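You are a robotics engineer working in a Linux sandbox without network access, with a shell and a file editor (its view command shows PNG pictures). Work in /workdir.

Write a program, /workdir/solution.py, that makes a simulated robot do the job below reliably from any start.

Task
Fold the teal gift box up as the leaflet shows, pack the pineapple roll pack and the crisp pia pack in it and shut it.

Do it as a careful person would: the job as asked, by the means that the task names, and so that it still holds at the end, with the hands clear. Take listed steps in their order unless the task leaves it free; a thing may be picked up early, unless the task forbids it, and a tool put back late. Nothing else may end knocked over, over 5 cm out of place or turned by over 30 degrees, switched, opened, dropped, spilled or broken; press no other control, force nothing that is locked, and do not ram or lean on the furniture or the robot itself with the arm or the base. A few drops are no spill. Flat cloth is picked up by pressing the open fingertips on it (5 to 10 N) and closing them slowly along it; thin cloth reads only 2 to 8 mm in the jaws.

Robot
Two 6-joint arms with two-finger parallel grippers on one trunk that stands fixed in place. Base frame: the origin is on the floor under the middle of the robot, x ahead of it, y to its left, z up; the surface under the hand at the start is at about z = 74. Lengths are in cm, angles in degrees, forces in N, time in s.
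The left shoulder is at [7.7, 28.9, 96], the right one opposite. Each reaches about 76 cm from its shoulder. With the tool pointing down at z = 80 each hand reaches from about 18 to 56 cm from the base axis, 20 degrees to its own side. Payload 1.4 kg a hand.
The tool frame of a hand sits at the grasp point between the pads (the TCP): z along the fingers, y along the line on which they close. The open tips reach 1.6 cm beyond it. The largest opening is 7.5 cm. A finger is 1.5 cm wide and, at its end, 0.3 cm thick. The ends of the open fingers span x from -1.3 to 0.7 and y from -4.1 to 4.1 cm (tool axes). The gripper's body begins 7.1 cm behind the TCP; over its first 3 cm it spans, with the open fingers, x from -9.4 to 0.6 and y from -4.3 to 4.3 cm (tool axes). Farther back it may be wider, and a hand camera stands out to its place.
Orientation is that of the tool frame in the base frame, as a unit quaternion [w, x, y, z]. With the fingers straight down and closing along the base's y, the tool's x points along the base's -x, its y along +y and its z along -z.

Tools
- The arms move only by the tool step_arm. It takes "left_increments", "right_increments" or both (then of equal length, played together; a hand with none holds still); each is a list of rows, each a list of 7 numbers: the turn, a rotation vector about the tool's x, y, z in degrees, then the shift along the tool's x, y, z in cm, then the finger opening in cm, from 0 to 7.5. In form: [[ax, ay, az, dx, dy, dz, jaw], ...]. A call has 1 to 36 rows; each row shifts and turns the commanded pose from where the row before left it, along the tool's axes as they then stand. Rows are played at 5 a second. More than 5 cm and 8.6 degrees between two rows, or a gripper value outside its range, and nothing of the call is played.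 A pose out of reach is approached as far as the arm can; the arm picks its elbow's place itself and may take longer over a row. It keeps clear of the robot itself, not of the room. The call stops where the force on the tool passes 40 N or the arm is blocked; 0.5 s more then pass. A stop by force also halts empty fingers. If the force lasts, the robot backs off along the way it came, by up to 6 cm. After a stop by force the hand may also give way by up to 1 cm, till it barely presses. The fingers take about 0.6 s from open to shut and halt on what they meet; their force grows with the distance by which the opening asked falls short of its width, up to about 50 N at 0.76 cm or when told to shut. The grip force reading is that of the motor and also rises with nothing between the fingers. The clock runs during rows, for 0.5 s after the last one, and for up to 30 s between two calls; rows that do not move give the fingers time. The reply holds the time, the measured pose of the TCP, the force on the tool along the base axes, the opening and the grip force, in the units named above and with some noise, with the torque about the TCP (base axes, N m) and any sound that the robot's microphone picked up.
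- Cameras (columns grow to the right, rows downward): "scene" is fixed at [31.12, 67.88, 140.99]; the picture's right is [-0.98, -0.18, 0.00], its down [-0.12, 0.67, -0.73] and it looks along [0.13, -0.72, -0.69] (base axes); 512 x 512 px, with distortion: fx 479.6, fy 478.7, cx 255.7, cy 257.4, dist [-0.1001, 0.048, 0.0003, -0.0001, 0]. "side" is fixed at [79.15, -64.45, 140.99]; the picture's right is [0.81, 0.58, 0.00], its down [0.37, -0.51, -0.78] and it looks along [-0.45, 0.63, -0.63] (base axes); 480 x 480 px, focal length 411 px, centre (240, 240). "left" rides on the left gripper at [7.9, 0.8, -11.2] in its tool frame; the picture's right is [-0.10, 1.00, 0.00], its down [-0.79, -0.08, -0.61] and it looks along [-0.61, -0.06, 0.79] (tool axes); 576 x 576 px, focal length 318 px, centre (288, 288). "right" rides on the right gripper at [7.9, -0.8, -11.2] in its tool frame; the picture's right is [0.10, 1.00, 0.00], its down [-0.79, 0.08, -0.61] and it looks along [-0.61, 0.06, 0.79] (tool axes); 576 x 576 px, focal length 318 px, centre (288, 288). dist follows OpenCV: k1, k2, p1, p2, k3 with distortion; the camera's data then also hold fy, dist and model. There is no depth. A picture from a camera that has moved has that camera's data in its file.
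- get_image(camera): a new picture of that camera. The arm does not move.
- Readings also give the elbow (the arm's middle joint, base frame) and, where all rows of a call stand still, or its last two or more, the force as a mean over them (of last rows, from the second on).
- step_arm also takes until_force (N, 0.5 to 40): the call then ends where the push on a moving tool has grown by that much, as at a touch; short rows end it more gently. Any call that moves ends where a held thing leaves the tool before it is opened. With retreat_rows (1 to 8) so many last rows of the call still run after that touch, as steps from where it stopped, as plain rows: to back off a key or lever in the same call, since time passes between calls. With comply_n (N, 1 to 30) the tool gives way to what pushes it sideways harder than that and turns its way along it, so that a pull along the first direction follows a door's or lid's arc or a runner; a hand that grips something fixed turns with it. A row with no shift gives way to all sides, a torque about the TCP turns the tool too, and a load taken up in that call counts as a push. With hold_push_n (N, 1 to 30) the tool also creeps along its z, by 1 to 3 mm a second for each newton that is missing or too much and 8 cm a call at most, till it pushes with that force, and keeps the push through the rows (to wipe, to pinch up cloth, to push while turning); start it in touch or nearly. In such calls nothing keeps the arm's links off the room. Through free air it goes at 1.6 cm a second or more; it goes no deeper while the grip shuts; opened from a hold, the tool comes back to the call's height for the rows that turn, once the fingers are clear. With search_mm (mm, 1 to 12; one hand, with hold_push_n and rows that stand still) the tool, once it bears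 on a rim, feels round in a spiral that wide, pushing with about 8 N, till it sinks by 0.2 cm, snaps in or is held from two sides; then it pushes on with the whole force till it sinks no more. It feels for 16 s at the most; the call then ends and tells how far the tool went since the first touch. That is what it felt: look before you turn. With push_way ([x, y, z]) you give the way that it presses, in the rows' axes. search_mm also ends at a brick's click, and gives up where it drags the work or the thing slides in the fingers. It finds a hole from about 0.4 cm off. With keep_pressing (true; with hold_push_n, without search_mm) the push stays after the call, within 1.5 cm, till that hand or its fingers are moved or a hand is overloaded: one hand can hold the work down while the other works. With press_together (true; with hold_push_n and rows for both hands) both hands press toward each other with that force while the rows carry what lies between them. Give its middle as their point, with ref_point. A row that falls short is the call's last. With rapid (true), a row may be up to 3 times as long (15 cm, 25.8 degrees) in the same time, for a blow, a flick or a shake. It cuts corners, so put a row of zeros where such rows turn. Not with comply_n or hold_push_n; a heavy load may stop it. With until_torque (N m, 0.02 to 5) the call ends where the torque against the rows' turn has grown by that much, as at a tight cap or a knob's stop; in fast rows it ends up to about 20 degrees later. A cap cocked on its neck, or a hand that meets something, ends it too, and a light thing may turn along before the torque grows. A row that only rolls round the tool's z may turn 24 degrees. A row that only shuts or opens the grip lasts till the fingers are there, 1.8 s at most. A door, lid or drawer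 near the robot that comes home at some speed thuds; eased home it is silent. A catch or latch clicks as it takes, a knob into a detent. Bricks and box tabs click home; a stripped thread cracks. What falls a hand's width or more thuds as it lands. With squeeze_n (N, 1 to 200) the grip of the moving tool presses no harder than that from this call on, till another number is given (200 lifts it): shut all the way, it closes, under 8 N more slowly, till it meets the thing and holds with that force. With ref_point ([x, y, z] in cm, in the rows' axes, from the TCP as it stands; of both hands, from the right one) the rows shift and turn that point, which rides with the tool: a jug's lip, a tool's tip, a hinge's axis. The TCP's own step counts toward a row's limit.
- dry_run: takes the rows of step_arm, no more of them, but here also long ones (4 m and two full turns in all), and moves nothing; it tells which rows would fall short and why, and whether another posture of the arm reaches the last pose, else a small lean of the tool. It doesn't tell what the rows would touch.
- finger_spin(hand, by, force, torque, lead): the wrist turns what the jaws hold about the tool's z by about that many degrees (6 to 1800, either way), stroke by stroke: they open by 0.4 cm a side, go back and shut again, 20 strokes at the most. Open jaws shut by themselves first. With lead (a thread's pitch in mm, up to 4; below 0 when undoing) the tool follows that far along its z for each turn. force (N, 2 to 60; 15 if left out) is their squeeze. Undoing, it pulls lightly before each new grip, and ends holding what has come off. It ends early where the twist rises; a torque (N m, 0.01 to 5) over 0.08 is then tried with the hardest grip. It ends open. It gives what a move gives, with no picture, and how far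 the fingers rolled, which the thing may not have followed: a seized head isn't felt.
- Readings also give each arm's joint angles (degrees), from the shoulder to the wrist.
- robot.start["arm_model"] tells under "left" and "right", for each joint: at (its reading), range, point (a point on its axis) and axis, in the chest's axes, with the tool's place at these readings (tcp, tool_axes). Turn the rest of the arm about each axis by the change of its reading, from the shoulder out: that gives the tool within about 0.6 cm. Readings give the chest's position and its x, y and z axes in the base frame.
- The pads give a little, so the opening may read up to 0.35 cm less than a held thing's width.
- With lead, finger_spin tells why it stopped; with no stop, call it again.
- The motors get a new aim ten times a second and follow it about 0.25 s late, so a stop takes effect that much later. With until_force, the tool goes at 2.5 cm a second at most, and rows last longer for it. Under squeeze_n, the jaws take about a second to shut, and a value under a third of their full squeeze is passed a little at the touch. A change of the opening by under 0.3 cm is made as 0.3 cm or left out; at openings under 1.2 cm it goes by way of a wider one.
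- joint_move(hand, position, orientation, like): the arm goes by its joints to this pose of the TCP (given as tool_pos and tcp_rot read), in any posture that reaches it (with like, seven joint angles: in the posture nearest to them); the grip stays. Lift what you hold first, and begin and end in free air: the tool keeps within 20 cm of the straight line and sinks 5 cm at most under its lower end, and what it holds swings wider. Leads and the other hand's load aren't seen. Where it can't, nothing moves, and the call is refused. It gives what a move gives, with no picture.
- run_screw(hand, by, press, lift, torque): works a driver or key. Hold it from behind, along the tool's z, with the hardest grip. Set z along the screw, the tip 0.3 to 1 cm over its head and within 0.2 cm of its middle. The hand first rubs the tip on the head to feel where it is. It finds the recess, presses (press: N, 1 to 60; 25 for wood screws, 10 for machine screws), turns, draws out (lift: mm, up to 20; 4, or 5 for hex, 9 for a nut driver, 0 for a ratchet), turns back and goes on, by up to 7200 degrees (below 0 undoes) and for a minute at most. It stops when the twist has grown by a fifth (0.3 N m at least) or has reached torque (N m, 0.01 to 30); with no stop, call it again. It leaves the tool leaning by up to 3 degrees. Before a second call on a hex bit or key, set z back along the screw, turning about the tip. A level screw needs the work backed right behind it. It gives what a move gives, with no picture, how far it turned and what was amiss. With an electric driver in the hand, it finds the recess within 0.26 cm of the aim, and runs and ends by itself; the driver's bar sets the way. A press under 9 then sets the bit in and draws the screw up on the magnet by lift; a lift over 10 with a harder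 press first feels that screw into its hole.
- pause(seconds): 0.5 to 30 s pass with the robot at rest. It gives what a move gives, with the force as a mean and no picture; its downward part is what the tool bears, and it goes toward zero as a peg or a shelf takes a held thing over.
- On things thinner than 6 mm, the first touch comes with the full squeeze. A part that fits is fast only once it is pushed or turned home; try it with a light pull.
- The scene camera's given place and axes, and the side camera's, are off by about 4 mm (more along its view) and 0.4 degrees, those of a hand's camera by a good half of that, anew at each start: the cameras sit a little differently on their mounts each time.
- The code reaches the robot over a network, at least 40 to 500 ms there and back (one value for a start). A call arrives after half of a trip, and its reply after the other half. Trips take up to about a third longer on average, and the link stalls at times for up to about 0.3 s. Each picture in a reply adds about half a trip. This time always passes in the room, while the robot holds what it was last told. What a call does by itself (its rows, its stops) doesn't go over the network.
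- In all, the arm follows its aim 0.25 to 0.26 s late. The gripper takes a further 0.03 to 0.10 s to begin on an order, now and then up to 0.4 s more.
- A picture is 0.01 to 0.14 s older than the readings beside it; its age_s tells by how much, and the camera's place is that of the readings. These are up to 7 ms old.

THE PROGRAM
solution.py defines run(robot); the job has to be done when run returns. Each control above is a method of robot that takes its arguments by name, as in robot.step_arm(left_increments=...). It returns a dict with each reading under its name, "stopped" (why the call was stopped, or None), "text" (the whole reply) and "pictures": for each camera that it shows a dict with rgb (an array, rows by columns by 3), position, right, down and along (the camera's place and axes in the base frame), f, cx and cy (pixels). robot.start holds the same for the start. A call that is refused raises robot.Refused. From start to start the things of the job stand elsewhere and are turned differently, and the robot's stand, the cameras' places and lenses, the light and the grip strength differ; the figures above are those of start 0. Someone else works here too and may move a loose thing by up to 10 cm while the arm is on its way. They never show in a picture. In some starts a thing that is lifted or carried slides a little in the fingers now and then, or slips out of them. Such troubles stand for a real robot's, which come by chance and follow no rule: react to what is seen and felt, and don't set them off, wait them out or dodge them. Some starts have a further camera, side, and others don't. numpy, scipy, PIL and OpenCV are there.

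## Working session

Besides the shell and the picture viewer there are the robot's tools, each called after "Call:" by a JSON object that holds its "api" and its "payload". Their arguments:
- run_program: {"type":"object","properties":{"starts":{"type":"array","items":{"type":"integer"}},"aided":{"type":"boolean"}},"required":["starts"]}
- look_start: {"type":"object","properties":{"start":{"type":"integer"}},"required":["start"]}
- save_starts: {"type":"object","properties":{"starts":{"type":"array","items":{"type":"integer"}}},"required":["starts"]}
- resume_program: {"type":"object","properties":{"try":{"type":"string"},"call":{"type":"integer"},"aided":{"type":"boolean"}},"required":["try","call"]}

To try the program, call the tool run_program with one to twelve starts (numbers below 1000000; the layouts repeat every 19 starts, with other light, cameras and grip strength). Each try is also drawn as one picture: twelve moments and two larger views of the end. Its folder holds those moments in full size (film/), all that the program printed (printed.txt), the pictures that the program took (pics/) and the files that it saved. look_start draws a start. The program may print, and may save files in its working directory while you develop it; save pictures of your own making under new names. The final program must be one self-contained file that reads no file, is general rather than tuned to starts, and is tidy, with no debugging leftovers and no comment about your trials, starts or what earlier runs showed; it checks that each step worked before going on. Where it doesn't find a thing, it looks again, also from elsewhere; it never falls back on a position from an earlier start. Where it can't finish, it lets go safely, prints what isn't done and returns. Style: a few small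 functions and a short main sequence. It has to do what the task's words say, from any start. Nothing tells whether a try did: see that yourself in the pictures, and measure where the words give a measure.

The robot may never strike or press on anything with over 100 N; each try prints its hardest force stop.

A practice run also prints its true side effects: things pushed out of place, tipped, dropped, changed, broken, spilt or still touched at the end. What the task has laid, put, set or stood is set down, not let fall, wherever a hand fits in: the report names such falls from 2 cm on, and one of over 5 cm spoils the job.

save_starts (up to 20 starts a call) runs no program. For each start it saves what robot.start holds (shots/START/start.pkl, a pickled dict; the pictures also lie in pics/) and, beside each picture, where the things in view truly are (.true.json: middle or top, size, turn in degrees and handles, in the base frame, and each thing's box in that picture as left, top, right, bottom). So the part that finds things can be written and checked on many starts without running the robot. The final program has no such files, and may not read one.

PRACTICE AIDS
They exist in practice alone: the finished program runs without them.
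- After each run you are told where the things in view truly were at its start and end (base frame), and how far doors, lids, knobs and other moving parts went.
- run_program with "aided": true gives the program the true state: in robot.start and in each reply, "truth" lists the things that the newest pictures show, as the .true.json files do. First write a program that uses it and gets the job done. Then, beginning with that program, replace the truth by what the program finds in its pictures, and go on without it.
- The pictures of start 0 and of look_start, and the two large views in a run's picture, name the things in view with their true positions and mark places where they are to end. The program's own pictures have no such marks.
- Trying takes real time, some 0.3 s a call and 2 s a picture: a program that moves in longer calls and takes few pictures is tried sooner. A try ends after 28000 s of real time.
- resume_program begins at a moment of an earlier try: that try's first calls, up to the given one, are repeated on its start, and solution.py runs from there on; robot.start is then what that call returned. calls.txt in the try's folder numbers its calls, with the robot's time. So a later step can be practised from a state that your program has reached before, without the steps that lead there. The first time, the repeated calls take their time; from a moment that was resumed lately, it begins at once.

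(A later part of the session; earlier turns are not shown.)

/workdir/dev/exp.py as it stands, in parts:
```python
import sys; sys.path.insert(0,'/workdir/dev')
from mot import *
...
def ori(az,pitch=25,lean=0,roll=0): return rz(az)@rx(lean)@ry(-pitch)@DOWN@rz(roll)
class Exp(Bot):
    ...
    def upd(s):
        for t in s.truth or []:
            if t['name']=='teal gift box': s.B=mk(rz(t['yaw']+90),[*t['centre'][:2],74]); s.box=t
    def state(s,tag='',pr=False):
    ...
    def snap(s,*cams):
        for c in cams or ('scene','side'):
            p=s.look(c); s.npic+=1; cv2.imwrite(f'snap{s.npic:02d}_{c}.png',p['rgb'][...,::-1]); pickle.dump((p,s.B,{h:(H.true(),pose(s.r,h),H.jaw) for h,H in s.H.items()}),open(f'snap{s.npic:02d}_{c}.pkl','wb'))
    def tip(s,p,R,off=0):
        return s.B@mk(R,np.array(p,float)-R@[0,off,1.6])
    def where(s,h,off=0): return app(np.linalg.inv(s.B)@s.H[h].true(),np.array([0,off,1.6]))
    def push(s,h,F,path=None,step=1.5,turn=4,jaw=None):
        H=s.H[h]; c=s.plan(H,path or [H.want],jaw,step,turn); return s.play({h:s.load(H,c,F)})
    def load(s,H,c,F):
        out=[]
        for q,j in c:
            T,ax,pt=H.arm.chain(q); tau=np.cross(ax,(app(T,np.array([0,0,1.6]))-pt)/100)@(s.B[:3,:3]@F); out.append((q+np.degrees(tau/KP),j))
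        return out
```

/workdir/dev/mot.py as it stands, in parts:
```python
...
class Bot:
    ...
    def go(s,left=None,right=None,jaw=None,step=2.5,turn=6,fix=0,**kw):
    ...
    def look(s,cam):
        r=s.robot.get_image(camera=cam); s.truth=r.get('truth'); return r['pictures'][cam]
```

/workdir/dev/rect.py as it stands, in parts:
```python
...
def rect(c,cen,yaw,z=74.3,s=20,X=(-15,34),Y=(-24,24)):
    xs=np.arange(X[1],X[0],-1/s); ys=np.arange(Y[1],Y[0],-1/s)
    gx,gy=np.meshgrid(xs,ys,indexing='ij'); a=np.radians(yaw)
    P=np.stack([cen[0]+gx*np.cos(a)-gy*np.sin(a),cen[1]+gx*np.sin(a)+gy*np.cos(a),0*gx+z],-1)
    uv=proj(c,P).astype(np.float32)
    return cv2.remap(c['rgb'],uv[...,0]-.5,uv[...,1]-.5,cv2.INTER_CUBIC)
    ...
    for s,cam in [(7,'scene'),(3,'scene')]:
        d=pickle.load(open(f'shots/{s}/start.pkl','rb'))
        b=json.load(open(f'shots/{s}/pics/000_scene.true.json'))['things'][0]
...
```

View /tmp/a.png

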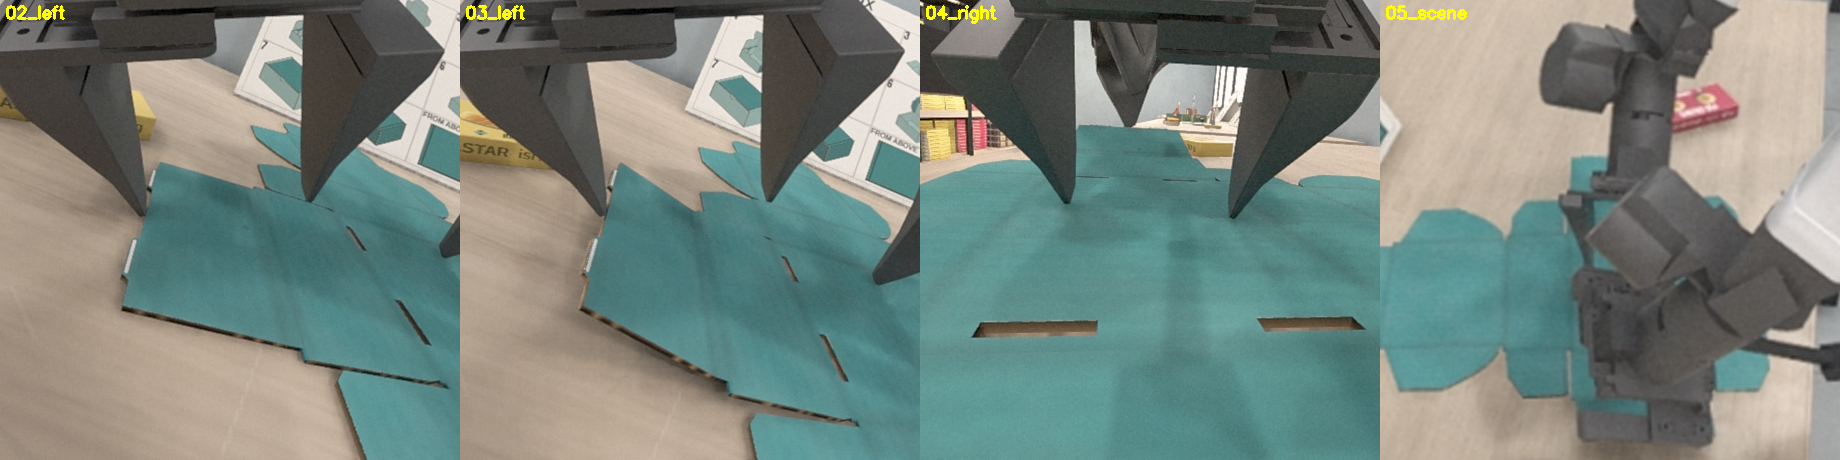

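```bash
cd /workdir; cat > solution.py <<'E'
import sys; sys.path.insert(0,'/workdir/dev')
from exp import *
def run(robot):
    b=Exp(robot,parent='007'); b.look('side'); b.upd()
    R=ori(0,25,-25); R2=ori(0,25,-45)
    def rep(t): print(b.where('left',3.75),b.r['left_contact_force'],end=' '); b.state(t,1)
    b.go(left=b.tip([0,19,4.5],R,3.75),step=.5); rep('a')
    b.go(left=b.tip([0,16,4.5],R2,3.75),step=.5,turn=3); rep('b')
    b.go(left=b.tip([0,14,4.5],R2,3.75),step=.5); rep('c')
    b.go(left=b.tip([0,13,5],R2,3.75),step=.5); rep('d'); b.snap('side','right')
    b.go(left=b.tip([0,23,5],R2,3.75),step=.7); rep('away')
    b.go(left=b.tip([0,23,5],R2,3.75),step=.7,jaw=0); rep('away'); b.snap('side')
    b.r=robot.pause(seconds=10); b.truth=b.r['truth']; rep('later')
E
```

```text
(no output)
```

Call:
{"api": "resume_program", "payload": {"try": "007_start0", "call": 15, "aided": true}}

```text
start 0: the program ran to its end; ended at 42 s after 11 calls; force stops 0; side effects: gift mailer is still touched; picture: runs/008_start0/film.png
truly, at the start (base frame, cm): teal gift box middle [40.6, -2.6, 74.1], turned -77.0 degrees; pineapple roll pack middle [43.1, 26.3, 74.9], turned -55.0 degrees; teal gift box inside top [41.0, -2.5, 74.3], turned -77.0 degrees; crisp pia pack middle [38.5, -33.0, 74.9], turned 35.0 degrees; teal gift box right front ear middle [34.4, -14.9, 74.1], turned to -0.0 degrees (shut 90.0, open 0.0); teal gift box left front ear middle [29.7, 5.8, 74.1], turned to -0.0 degrees (shut 90.0, open 0.0); teal gift box left wall top middle [37.3, 11.8, 74.1], turned to 0.0 degrees (shut 90.0, open 0.0); teal gift box right outer wall middle [43.1, -13.7, 74.1], turned to -0.0 degrees (shut 90.0, open 0.0); teal gift box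 left outer wall middle [38.1, 8.5, 74.1], turned to -0.0 degrees (shut 90.0, open 0.0); teal gift box left inner wall middle [36.6, 15.0, 74.1], turned to 0.0 degrees (shut 90.0, open 0.0); teal gift box right wall top middle [43.9, -17.0, 74.1], turned to 0.0 degrees (shut 90.0, open 0.0); teal gift box right inner wall middle [44.6, -20.3, 74.1], turned to 0.0 degrees (shut 90.0, open 0.0); teal gift box front wall middle [31.9, -4.6, 74.1], turned to 0.0 degrees (shut 90.0, open 0.0); teal gift box right back ear middle [51.6, -11.0, 74.1], turned to 0.0 degrees (shut 90.0, open 0.0); teal gift box left back ear middle [46.9, 9.7, 74.1], turned to 0.0 degrees (shut 90.0, open 0.0); teal gift box back wall middle [49.4, -0.6, 74.1], turned to -0.0 degrees (shut 90.0, open 0.0)
truly, at the end (base frame, cm): teal gift box middle [40.6, -2.6, 74.1], turned -77.0 degrees; pineapple roll pack middle [43.1, 26.3, 74.9], turned -55.0 degrees; teal gift box inside top [41.0, -2.5, 74.3], turned -77.0 degrees; crisp pia pack middle [38.5, -33.0, 74.9], turned 35.0 degrees; teal gift box front wall middle [31.9, -4.6, 74.1], turned to -0.0 degrees (shut 90.0, open 0.0); teal gift box back wall middle [49.4, -0.6, 74.1], turned to 0.0 degrees (shut 90.0, open 0.0); teal gift box left inner wall middle [36.6, 15.1, 74.2], turned to 0.1 degrees (shut 90.0, open 0.0); teal gift box right outer wall middle [43.2, -13.7, 74.1], turned to 0.0 degrees (shut 90.0, open 0.0); teal gift box left wall top middle [37.4, 11.8, 74.2], turned to -0.1 degrees (shut 90.0, open 0.0); teal gift box left outer wall middle [38.1, 8.5, 74.2], turned to 0.0 degrees (shut 90.0, open 0.0); teal gift box right front ear middle [34.4, -14.9, 74.1], turned to -0.0 degrees (shut 90.0, open 0.0); teal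 gift box right back ear middle [51.6, -11.0, 74.1], turned to 0.0 degrees (shut 90.0, open 0.0); teal gift box left front ear middle [29.7, 5.8, 74.1], turned to 0.0 degrees (shut 90.0, open 0.0); teal gift box left back ear middle [46.9, 9.7, 74.1], turned to 0.0 degrees (shut 90.0, open 0.0); teal gift box right wall top middle [43.9, -17.0, 74.2], turned to -0.0 degrees (shut 90.0, open 0.0); teal gift box lid middle [57.9, 1.3, 74.1], turned to -0.0 degrees (shut 90.0, open 0.0)
truly, parts that move: teal gift box right front ear turns from 90 (shut) to 0 (open) degrees: -0 at the start, -0 to -0 on the way, -0 at the end; teal gift box left front ear turns from 90 (shut) to 0 (open) degrees: -0 at the start, -0 to -0 on the way, 0 at the end; teal gift box left wall top turns from 90 (shut) to 0 (open) degrees: 0 at the start, -0.1 to 6.8 on the way, -0.1 at the end; teal gift box right outer wall turns from 90 (shut) to 0 (open) degrees: -0 at the start, -0 to -0 on the way, 0 at the end; teal gift box left outer wall turns from 90 (shut) to 0 (open) degrees: -0 at the start, -0 to 6.5 on the way, 0 at the end; teal gift box left inner wall turns from 90 (shut) to 0 (open) degrees: 0 at the start, 0 to 6.3 on the way, 0.1 at the end; teal gift box right wall top turns from 90 (shut) to 0 (open) degrees: 0 at the start, 0 to 0 on the way, -0 at the end; teal gift box right inner wall turns from 90 (shut) to 0 (open) degrees: 0 at the start, 0 to 0 on the way, 0 at the end
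resume 19.1 19.1
[ 0.29 19.    4.56] [-0.8, 0.8, -2.8] 20.8 a ([40.6, -2.6, 74.1], 13.0, 0) 
[-0.08 16.1   4.42] [0.1, -0.1, 1.8] 23.0 b ([40.6, -2.6, 74.1], 13.0, 0) 
[ 0.06 13.94  4.58] [-2.8, 1.1, 2.1] 24.7 c ([40.6, -2.6, 74.1], 13.0, 0) 
[ 0.12 12.86  5.13] [-0.5, 0.3, -2.8] 26.1 d ([40.6, -2.6, 74.1], 13.0, 0) 
[ 0.06 22.95  5.15] [2.8, 0.2, -2.4] 30.1 away ([40.6, -2.6, 74.1], 13.0, 0) 
[-0.01 23.    5.18] [2.1, -0.4, -2.8] 31.4 away ([40.6, -2.6, 74.1], 13.0, 0) 
[-0.01 23.    5.18] [2.1, -0.4, -3.4] 42.1 later ([40.6, -2.6, 74.1], 13.0, 0)
```

```bash
cd /workdir; cat > solution.py <<'E'
import sys; sys.path.insert(0,'/workdir/dev')
from exp import *
def run(robot):
    b=Exp(robot,parent='007'); b.look('side'); b.upd()
    def rep(t): print(b.where('left',3.75),b.r['left_contact_force'],end=' '); b.state(t,1)
    for a in (40,55,70,85,100):
        c,s=np.cos(np.radians(a)),np.sin(np.radians(a)); R=ori(0,25,-25+(a-30)*.4)
        b.push('left',[0,-3*c,-3*s],[b.tip([0,14.7+6.1*c,6.1*s],R,3.75)],step=.3); rep(a)
    b.snap('side','left')
    b.go(left=b.tip([0,20,12],R,3.75),step=.7); rep('away')
    b.snap('side','left')
    b.r=robot.pause(seconds=10); b.truth=b.r['truth']; rep('later')
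E
```

```text
(no output)
```

Call:
{"api": "resume_program", "payload": {"try": "007_start0", "call": 15, "aided": true}}

```text
start 0: the program ran to its end; ended at 43 s after 12 calls; force stops 0; side effects: gift mailer is still touched; picture: runs/009_start0/film.png
truly, at the start (base frame, cm): teal gift box middle [40.6, -2.6, 74.1], turned -77.0 degrees; pineapple roll pack middle [43.1, 26.3, 74.9], turned -55.0 degrees; teal gift box inside top [41.0, -2.5, 74.3], turned -77.0 degrees; crisp pia pack middle [38.5, -33.0, 74.9], turned 35.0 degrees; teal gift box right front ear middle [34.4, -14.9, 74.1], turned to -0.0 degrees (shut 90.0, open 0.0); teal gift box left front ear middle [29.7, 5.8, 74.1], turned to -0.0 degrees (shut 90.0, open 0.0); teal gift box left wall top middle [37.3, 11.8, 74.1], turned to 0.0 degrees (shut 90.0, open 0.0); teal gift box right outer wall middle [43.1, -13.7, 74.1], turned to -0.0 degrees (shut 90.0, open 0.0); teal gift box left outer wall middle [38.1, 8.5, 74.1], turned to -0.0 degrees (shut 90.0, open 0.0); teal gift box left inner wall middle [36.6, 15.0, 74.1], turned to 0.0 degrees (shut 90.0, open 0.0); teal gift box right wall top middle [43.9, -17.0, 74.1], turned to 0.0 degrees (shut 90.0, open 0.0); teal gift box right inner wall middle [44.6, -20.3, 74.1], turned to 0.0 degrees (shut 90.0, open 0.0); teal gift box front wall middle [31.9, -4.6, 74.1], turned to 0.0 degrees (shut 90.0, open 0.0); teal gift box right back ear middle [51.6, -11.0, 74.1], turned to 0.0 degrees (shut 90.0, open 0.0); teal gift box left back ear middle [46.9, 9.7, 74.1], turned to 0.0 degrees (shut 90.0, open 0.0); teal gift box back wall middle [49.4, -0.6, 74.1], turned to -0.0 degrees (shut 90.0, open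 0.0)
truly, at the end (base frame, cm): teal gift box middle [40.6, -2.6, 74.1], turned -77.0 degrees; pineapple roll pack middle [43.1, 26.3, 74.9], turned -55.0 degrees; teal gift box inside top [41.0, -2.5, 74.3], turned -77.0 degrees; crisp pia pack middle [38.5, -33.0, 74.9], turned 35.0 degrees; teal gift box front wall middle [31.9, -4.6, 74.1], turned to -0.0 degrees (shut 90.0, open 0.0); teal gift box back wall middle [49.4, -0.6, 74.1], turned to 0.0 degrees (shut 90.0, open 0.0); teal gift box right outer wall middle [43.2, -13.7, 74.1], turned to 0.0 degrees (shut 90.0, open 0.0); teal gift box left outer wall middle [38.1, 8.5, 74.2], turned to 0.2 degrees (shut 90.0, open 0.0); teal gift box right front ear middle [34.4, -14.9, 74.2], turned to 0.0 degrees (shut 90.0, open 0.0); teal gift box right back ear middle [51.6, -11.0, 74.1], turned to 0.0 degrees (shut 90.0, open 0.0); teal gift box left wall top middle [37.4, 11.8, 74.2], turned to -0.2 degrees (shut 90.0, open 0.0); teal gift box left inner wall middle [36.6, 15.1, 74.2], turned to -0.0 degrees (shut 90.0, open 0.0); teal gift box left front ear middle [29.7, 5.8, 74.1], turned to 0.0 degrees (shut 90.0, open 0.0); teal gift box left back ear middle [46.9, 9.7, 74.2], turned to 0.0 degrees (shut 90.0, open 0.0); teal gift box right wall top middle [43.9, -17.0, 74.2], turned to -0.0 degrees (shut 90.0, open 0.0); teal gift box lid middle [57.9, 1.3, 74.1], turned to -0.0 degrees (shut 90.0, open 0.0)
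truly, parts that move: teal gift box right front ear turns from 90 (shut) to 0 (open) degrees: -0 at the start, -0 to -0 on the way, 0 at the end; teal gift box left front ear turns from 90 (shut) to 0 (open) degrees: -0 at the start, -0 to -0 on the way, 0 at the end; teal gift box left wall top turns from 90 (shut) to 0 (open) degrees: 0 at the start, -0.2 to 6.8 on the way, -0.2 at the end; teal gift box right outer wall turns from 90 (shut) to 0 (open) degrees: -0 at the start, -0 to -0 on the way, 0 at the end; teal gift box left outer wall turns from 90 (shut) to 0 (open) degrees: -0 at the start, -0 to 6.5 on the way, 0.2 at the end; teal gift box left inner wall turns from 90 (shut) to 0 (open) degrees: 0 at the start, 0 to 6.3 on the way, -0 at the end; teal gift box right wall top turns from 90 (shut) to 0 (open) degrees: 0 at the start, 0 to 0 on the way, -0 at the end; teal gift box right inner wall turns from 90 (shut) to 0 (open) degrees: 0 at the start, 0 to 0 on the way, 0 at the end
resume 19.1 19.1
[-0.24 19.77  3.51] [-1.0, 0.9, -2.6] 20.8 40 ([40.6, -2.6, 74.1], 13.0, 0) 
[-0.26 17.58  4.77] [-3.3, 3.1, 0.0] 22.8 55 ([40.6, -2.6, 74.1], 13.0, 0) 
[-0.4  16.51  5.31] [-3.3, 2.1, 0.6] 24.7 70 ([40.6, -2.6, 74.1], 13.0, 0) 
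[-0.53 15.34  5.46] [-2.6, 2.4, -0.1] 26.7 85 ([40.6, -2.6, 74.1], 13.0, 0) 
[-0.55 14.41  5.58] [-2.8, 4.2, 1.8] 28.9 100 ([40.6, -2.6, 74.1], 13.0, 0) 
[ 0.02 19.97 12.03] [2.1, -2.5, -0.9] 32.4 away ([40.6, -2.6, 74.1], 13.0, 0) 
[ 0.02 19.97 12.03] [2.2, -2.5, -1.5] 43.2 later ([40.6, -2.6, 74.1], 13.0, 0)
```

```bash
cd /workdir; cat > solution.py <<'E'
import sys; sys.path.insert(0,'/workdir/dev')
from exp import *
def run(robot):
    b=Exp(robot,parent='007'); b.upd()
    R=ori(0,25,-25)
    def rep(t): print(b.where('left',3.75),b.r['left_contact_force'],end=' '); b.state(t,1)
    for a in (3,6,12,20,28,34,40,48,56,64,72,80,90,100):
        c,s=np.cos(np.radians(a)),np.sin(np.radians(a))
        b.push('left',[0,-4*c,-2*s],[b.tip([0,14.7+6.1*c,6.1*s],R,3.75)],step=.3); rep(a)
        if a in (28,40,72): b.snap('left'); b.look('side')
    b.go(left=b.tip([0,20,12],R,3.75),step=.7); rep('away')
    b.snap('left'); b.look('side')
    b.r=robot.pause(seconds=10); b.truth=b.r['truth']; rep('later')
E
```

```text
(no output)
```

Call:
{"api": "resume_program", "payload": {"try": "007_start0", "call": 9, "aided": true}}

```text
start 0: the program ran to its end; ended at 46 s after 24 calls; force stops 0; side effects: gift mailer is still touched; picture: runs/010_start0/film.png
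truly, at the start (base frame, cm): teal gift box middle [40.6, -2.6, 74.1], turned -77.0 degrees; pineapple roll pack middle [43.1, 26.3, 74.9], turned -55.0 degrees; teal gift box inside top [41.0, -2.5, 74.3], turned -77.0 degrees; crisp pia pack middle [38.5, -33.0, 74.9], turned 35.0 degrees; teal gift box right front ear middle [34.4, -14.9, 74.1], turned to -0.0 degrees (shut 90.0, open 0.0); teal gift box left front ear middle [29.7, 5.8, 74.1], turned to -0.0 degrees (shut 90.0, open 0.0); teal gift box left wall top middle [37.3, 11.8, 74.1], turned to 0.0 degrees (shut 90.0, open 0.0); teal gift box right outer wall middle [43.1, -13.7, 74.1], turned to -0.0 degrees (shut 90.0, open 0.0); teal gift box left outer wall middle [38.1, 8.5, 74.1], turned to -0.0 degrees (shut 90.0, open 0.0); teal gift box left inner wall middle [36.6, 15.0, 74.1], turned to 0.0 degrees (shut 90.0, open 0.0); teal gift box right wall top middle [43.9, -17.0, 74.1], turned to 0.0 degrees (shut 90.0, open 0.0); teal gift box right inner wall middle [44.6, -20.3, 74.1], turned to 0.0 degrees (shut 90.0, open 0.0); teal gift box front wall middle [31.9, -4.6, 74.1], turned to 0.0 degrees (shut 90.0, open 0.0); teal gift box right back ear middle [51.6, -11.0, 74.1], turned to 0.0 degrees (shut 90.0, open 0.0); teal gift box left back ear middle [46.9, 9.7, 74.1], turned to 0.0 degrees (shut 90.0, open 0.0); teal gift box back wall middle [49.4, -0.6, 74.1], turned to -0.0 degrees (shut 90.0, open 0.0)
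truly, at the end (base frame, cm): teal gift box middle [40.6, -2.6, 74.1], turned -77.0 degrees; pineapple roll pack middle [43.1, 26.3, 74.9], turned -55.0 degrees; teal gift box inside top [41.0, -2.5, 74.3], turned -77.0 degrees; crisp pia pack middle [38.5, -33.0, 74.9], turned 35.0 degrees; teal gift box front wall middle [31.9, -4.6, 74.1], turned to -0.0 degrees (shut 90.0, open 0.0); teal gift box back wall middle [49.4, -0.6, 74.1], turned to 0.0 degrees (shut 90.0, open 0.0); teal gift box right outer wall middle [43.2, -13.7, 74.1], turned to 0.0 degrees (shut 90.0, open 0.0); teal gift box left outer wall middle [38.1, 8.5, 74.1], turned to -0.0 degrees (shut 90.0, open 0.0); teal gift box right front ear middle [34.4, -14.9, 74.1], turned to 0.0 degrees (shut 90.0, open 0.0); teal gift box right back ear middle [51.6, -11.0, 74.1], turned to 0.0 degrees (shut 90.0, open 0.0); teal gift box left inner wall middle [36.7, 14.8, 75.5], turned to 2.3 degrees (shut 90.0, open 0.0); teal gift box left front ear middle [29.7, 5.8, 74.1], turned to 0.0 degrees (shut 90.0, open 0.0); teal gift box left back ear middle [46.9, 9.7, 74.1], turned to 0.0 degrees (shut 90.0, open 0.0); teal gift box right wall top middle [43.9, -17.0, 74.2], turned to -0.0 degrees (shut 90.0, open 0.0); teal gift box left wall top middle [37.4, 11.8, 74.3], turned to 19.4 degrees (shut 90.0, open 0.0); teal gift box lid middle [57.9, 1.3, 74.1], turned to -0.0 degrees (shut 90.0, open 0.0)
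truly, parts that move: teal gift box right front ear turns from 90 (shut) to 0 (open) degrees: -0 at the start, -0 to -0 on the way, 0 at the end; teal gift box left front ear turns from 90 (shut) to 0 (open) degrees: -0 at the start, -0 to -0 on the way, 0 at the end; teal gift box left wall top turns from 90 (shut) to 0 (open) degrees: 0 at the start, 0 to 43.5 on the way, 19.4 at the end; teal gift box right outer wall turns from 90 (shut) to 0 (open) degrees: -0 at the start, -0 to -0 on the way, 0 at the end; teal gift box left outer wall turns from 90 (shut) to 0 (open) degrees: -0 at the start, -0 to 8.1 on the way, -0 at the end; teal gift box left inner wall turns from 90 (shut) to 0 (open) degrees: 0 at the start, 0 to 15.9 on the way, 2.3 at the end; teal gift box right wall top turns from 90 (shut) to 0 (open) degrees: 0 at the start, 0 to 0 on the way, -0 at the end; teal gift box right inner wall turns from 90 (shut) to 0 (open) degrees: 0 at the start, 0 to 0 on the way, 0 at the end
resume 12.6 12.6
[-0.22 20.89  0.17] [-1.6, 3.8, -2.9] 13.8 3 ([40.6, -2.6, 74.1], 13.0, 0) LO=1
[-0.23 20.87  0.45] [-2.4, 4.8, -3.5] 14.9 6 ([40.6, -2.6, 74.1], 13.0, 0) LO=2
[-0.21 20.84  1.07] [-2.7, 4.2, -2.8] 16.3 12 ([40.6, -2.6, 74.1], 13.0, 0) LO=3 LT=2 LI=2
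[-0.21 20.75  1.83] [-1.4, 5.8, -3.2] 17.6 20 ([40.6, -2.6, 74.1], 13.0, 0) LO=4 LT=4 LI=4
[-0.2  20.57  2.51] [-1.3, 4.3, -2.1] 19.0 28 ([40.6, -2.6, 74.1], 13.0, 0) LO=6 LT=6 LI=6
[-0.18 20.38  3.  ] [-1.3, 5.0, -1.6] 20.6 34 ([40.6, -2.6, 74.1], 13.0, 0) LO=6 LT=8 LI=8
[-0.19 20.26  3.43] [-1.2, 5.7, -1.2] 21.9 40 ([40.6, -2.6, 74.1], 13.0, 0) LO=7 LT=10 LI=9
[-0.17 20.    3.95] [-0.9, 5.8, -1.9] 23.4 48 ([40.6, -2.6, 74.1], 13.0, 0) LO=8 LT=12 LI=11
[-0.17 19.78  4.32] [-0.6, 5.6, -1.4] 24.8 56 ([40.6, -2.6, 74.1], 13.0, 0) LO=8 LT=13 LI=13
[-0.17 19.51  4.71] [-1.1, 6.3, -1.9] 26.1 64 ([40.6, -2.6, 74.1], 13.0, 0) LO=8 LT=15 LI=14
[-0.18 18.65  5.02] [-1.7, 5.7, 1.6] 27.5 72 ([40.6, -2.6, 74.1], 13.0, 0) LO=2 LT=34 LI=15
[-0.16 17.99  5.35] [-4.6, 7.6, 4.3] 29.0 80 ([40.6, -2.6, 74.1], 13.0, 0) LT=42 LI=15
[-0.18 17.81  5.46] [-4.0, 7.5, 7.1] 30.6 90 ([40.6, -2.6, 74.1], 13.0, 0) LT=44 LI=16
[-0.17 18.    5.28] [-5.8, 9.4, 8.6] 32.2 100 ([40.6, -2.6, 74.1], 13.0, 0) LT=41 LI=16
[-0.11 20.03 11.98] [1.6, -2.3, -1.4] 35.5 away ([40.6, -2.6, 74.1], 13.0, 0) LT=19 LI=2
[-0.11 20.03 11.98] [0.8, -0.6, -0.2] 46.2 later ([40.6, -2.6, 74.1], 13.0, 0) LT=19 LI=2
```

```bash
cd /workdir
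cat > solution.py <<'E'
import sys; sys.path.insert(0,'/workdir/dev')
from exp import *
def run(robot):
    b=Exp(robot,parent='010'); b.upd()
    RH=ori(80,42); R=ori(0,25,-50)
    def rep(t): b.state(t,1)
    b.go(right=b.tip([0,1,2],RH),left=b.tip([0,24,6],R),jaw=0); b.go(right=b.tip([0,-4,1],RH),jaw=7.5); b.push('right',[0,0,-8],[b.tip([0,-4,.2],RH)])
    b.go(left=b.tip([0,23,1],R),step=1)
    back=b.tip([0,23,1],R); path=[]
    for p in ([0,17,1],[0,14,1.5],[0,12,2.5],[0,10,3.5],[0,8,4],[0,6,4],[0,4.5,3]):
        path.append(b.tip(p,R)); b.go(left=path[:],step=1); print(b.where('left'),b.r['left_contact_force'],end=' '); rep('in')
        if p[1] in (8,4.5): b.snap('side')
        b.go(left=path[::-1][1:]+[back],step=1.5); rep('  out')
    b.snap('side','scene')
E
```

```text
(no output)
```

Call:
{"api": "resume_program", "payload": {"try": "010_start0", "call": 30, "aided": true}}

```text
start 0: the program ran to its end; ended at 91 s after 22 calls; force stops 1, the hardest at 40 N; side effects: gift mailer is still touched; picture: runs/011_start0/film.png
truly, at the start (base frame, cm): teal gift box middle [40.6, -2.6, 74.1], turned -77.0 degrees; pineapple roll pack middle [43.1, 26.3, 74.9], turned -55.0 degrees; teal gift box inside top [41.0, -2.5, 74.3], turned -77.0 degrees; crisp pia pack middle [38.5, -33.0, 74.9], turned 35.0 degrees; teal gift box right front ear middle [34.4, -14.9, 74.1], turned to -0.0 degrees (shut 90.0, open 0.0); teal gift box left front ear middle [29.7, 5.8, 74.1], turned to -0.0 degrees (shut 90.0, open 0.0); teal gift box left wall top middle [37.3, 11.8, 74.1], turned to 0.0 degrees (shut 90.0, open 0.0); teal gift box right outer wall middle [43.1, -13.7, 74.1], turned to -0.0 degrees (shut 90.0, open 0.0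); teal gift box left outer wall middle [38.1, 8.5, 74.1], turned to -0.0 degrees (shut 90.0, open 0.0); teal gift box left inner wall middle [36.6, 15.0, 74.1], turned to 0.0 degrees (shut 90.0, open 0.0); teal gift box right wall top middle [43.9, -17.0, 74.1], turned to 0.0 degrees (shut 90.0, open 0.0); teal gift box right inner wall middle [44.6, -20.3, 74.1], turned to 0.0 degrees (shut 90.0, open 0.0); teal gift box front wall middle [31.9, -4.6, 74.1], turned to 0.0 degrees (shut 90.0, open 0.0); teal gift box right back ear middle [51.6, -11.0, 74.1], turned to 0.0 degrees (shut 90.0, open 0.0); teal gift box left back ear middle [46.9, 9.7, 74.1], turned to 0.0 degrees (shut 90.0, open 0.0); teal gift box back wall middle [49.4, -0.6, 74.1], turned to -0.0 degrees (shut 90.0, open 0.0)
truly, at the end (base frame, cm): teal gift box middle [42.7, -10.0, 74.1], turned -73.0 degrees; pineapple roll pack middle [43.1, 26.3, 74.9], turned -55.0 degrees; teal gift box inside top [43.1, -9.9, 74.3], turned -73.0 degrees; crisp pia pack middle [38.4, -33.0, 74.9], turned 34.0 degrees; teal gift box back wall middle [51.3, -7.5, 74.1], turned to -0.0 degrees (shut 90.0, open 0.0); teal gift box front wall middle [34.1, -12.6, 74.2], turned to 0.1 degrees (shut 90.0, open 0.0); teal gift box left outer wall middle [39.4, 0.9, 74.4], turned to 4.6 degrees (shut 90.0, open 0.0); teal gift box right outer wall middle [46.0, -21.0, 74.2], turned to 0.0 degrees (shut 90.0, open 0.0); teal gift box left back ear middle [48.1, 2.7, 74.2], turned to 0.1 degrees (shut 90.0, open 0.0); teal gift box right back ear middle [54.2, -17.7, 74.2], turned to 0.1 degrees (shut 90.0, open 0.0); teal gift box left front ear middle [31.2, -2.4, 74.2], turned to 0.3 degrees (shut 90.0, open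 0.0); teal gift box right front ear middle [37.3, -22.7, 74.2], turned to 0.0 degrees (shut 90.0, open 0.0); teal gift box left wall top middle [38.5, 4.0, 74.8], turned to 31.6 degrees (shut 90.0, open 0.0); teal gift box left inner wall middle [37.7, 6.5, 77.0], turned to 4.6 degrees (shut 90.0, open 0.0); teal gift box right wall top middle [46.9, -24.2, 74.2], turned to -0.0 degrees (shut 90.0, open 0.0); teal gift box lid middle [59.7, -5.0, 74.2], turned to 0.0 degrees (shut 90.0, open 0.0)
truly, parts that move: teal gift box right front ear turns from 90 (shut) to 0 (open) degrees: -0 at the start, -0 to -0 on the way, 0 at the end; teal gift box left front ear turns from 90 (shut) to 0 (open) degrees: -0 at the start, -0 to 0.3 on the way, 0.3 at the end; teal gift box left wall top turns from 90 (shut) to 0 (open) degrees: 0 at the start, 0 to 62.8 on the way, 31.6 at the end; teal gift box right outer wall turns from 90 (shut) to 0 (open) degrees: -0 at the start, -0 to 0.1 on the way, 0 at the end; teal gift box left outer wall turns from 90 (shut) to 0 (open) degrees: -0 at the start, -0 to 8.1 on the way, 4.6 at the end; teal gift box left inner wall turns from 90 (shut) to 0 (open) degrees: 0 at the start, 0 to 15.9 on the way, 4.6 at the end; teal gift box right wall top turns from 90 (shut) to 0 (open) degrees: 0 at the start, 0 to 0 on the way, -0 at the end; teal gift box right inner wall turns from 90 (shut) to 0 (open) degrees: 0 at the start, 0 to 0 on the way, -0 at the end
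resume 35.5 35.5
[ 0.05 16.99  0.95] [-0.6, 1.7, 2.5] 43.7 in ([40.3, -2.6, 74.1], 13.0, 0) LO=5 LT=32 LI=8
45.3   out ([40.3, -2.6, 74.1], 13.0, 0) LO=1 LT=21 LI=4
[ 0.15 14.83  0.94] [-2.5, 5.1, -1.7] 48.0 in ([40.5, -3.0, 74.1], 14.0, 0) LO=6 LT=44 LI=11
50.2   out ([40.5, -3.0, 74.1], 14.0, 0) LO=1 LT=21 LI=4
[-0.03 13.83  0.99] [-3.8, 8.0, -1.2] 53.6 in ([40.9, -3.8, 74.1], 15.0, 0) LO=5 LT=48 LI=10
56.3   out ([40.9, -3.9, 74.1], 15.0, 0) LO=1 LT=22 LI=4
[-0.04 12.9   1.11] [-3.8, 10.4, -0.4] 60.3 in ([41.2, -4.6, 74.1], 16.0, 0) LO=6 LT=51 LI=9
63.3   out ([41.3, -4.8, 74.1], 16.0, 0) LO=1 LT=24 LI=5
[-0.17 11.95  0.55] [-4.5, 12.1, -1.9] 67.9 in ([41.5, -5.4, 74.1], 16.0, 0) LT=62 LI=8
71.3   out ([41.6, -5.7, 74.1], 16.0, 0) LO=1 LT=29 LI=5
[-0.17  9.97  0.55] [-3.5, 12.3, 2.9] 76.6 in ([42.1, -7.4, 74.1], 16.0, 0) LT=63 LI=7
80.4   out ([42.1, -7.5, 74.1], 16.0, 0) LO=2 LT=31 LI=5
!! stopped in row 25 (right hand): the force on the tool passed its limit at 40 N (the readings are from after the stop); the commanded pose is now the measured one ['stops so far: 1, the hardest at 40 N', 'stopped in row 25 (right hand): the force on the tool passed its limit at 40 N (the readings are from after the stop); the commanded pose is now the measured one']
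[-0.05  8.65  0.11] [1.9, -0.1, -2.8] 86.0 in ([42.7, -10.0, 74.1], 17.0, 0) LO=6 LT=43 LI=7
90.4   out ([42.7, -10.0, 74.1], 17.0, 0) LO=5 LT=32 LI=5
```

```bash
cd /workdir
cat > dev/t7.py <<'E'
import sys; sys.path.insert(0,'/workdir/dev')
from rect import *
ims=[]
for s in range(19):
    d=pickle.load(open(f'shots/{s}/start.pkl','rb')); L=[]
    for cam in d['pictures']:
        c=d['pictures'][cam]; im=rect(c,(0,0),0,z=74,s=3.3,X=(0,90),Y=(-60,60)).astype(int)
        sc=(im[...,0]-im[...,2])+2*np.abs(im[...,1]-im[...,0])+ (10 if cam in('left','right') else 0)*(im.sum(2)>200); L.append((im,sc))
    k=np.argmax([l[1] for l in L],0); im=np.choose(k[...,None],[l[0] for l in L]).astype(np.uint8)[...,::-1].copy()
    for x in (20,30,40): cv2.line(im,(0,int((90-x)*3.3)),(400,int((90-x)*3.3)),(0,0,255))
    cv2.line(im,(198,0),(198,300),(0,0,255)); cv2.putText(im,str(s),(5,25),0,.8,(0,255,255),2); ims.append(im)
ims.append(0*im); cv2.imwrite('/tmp/a.png',np.vstack([np.hstack(ims[i*5:i*5+5]) for i in range(4)]))
E
python3 dev/t7.py
```

```text
(no output)
```

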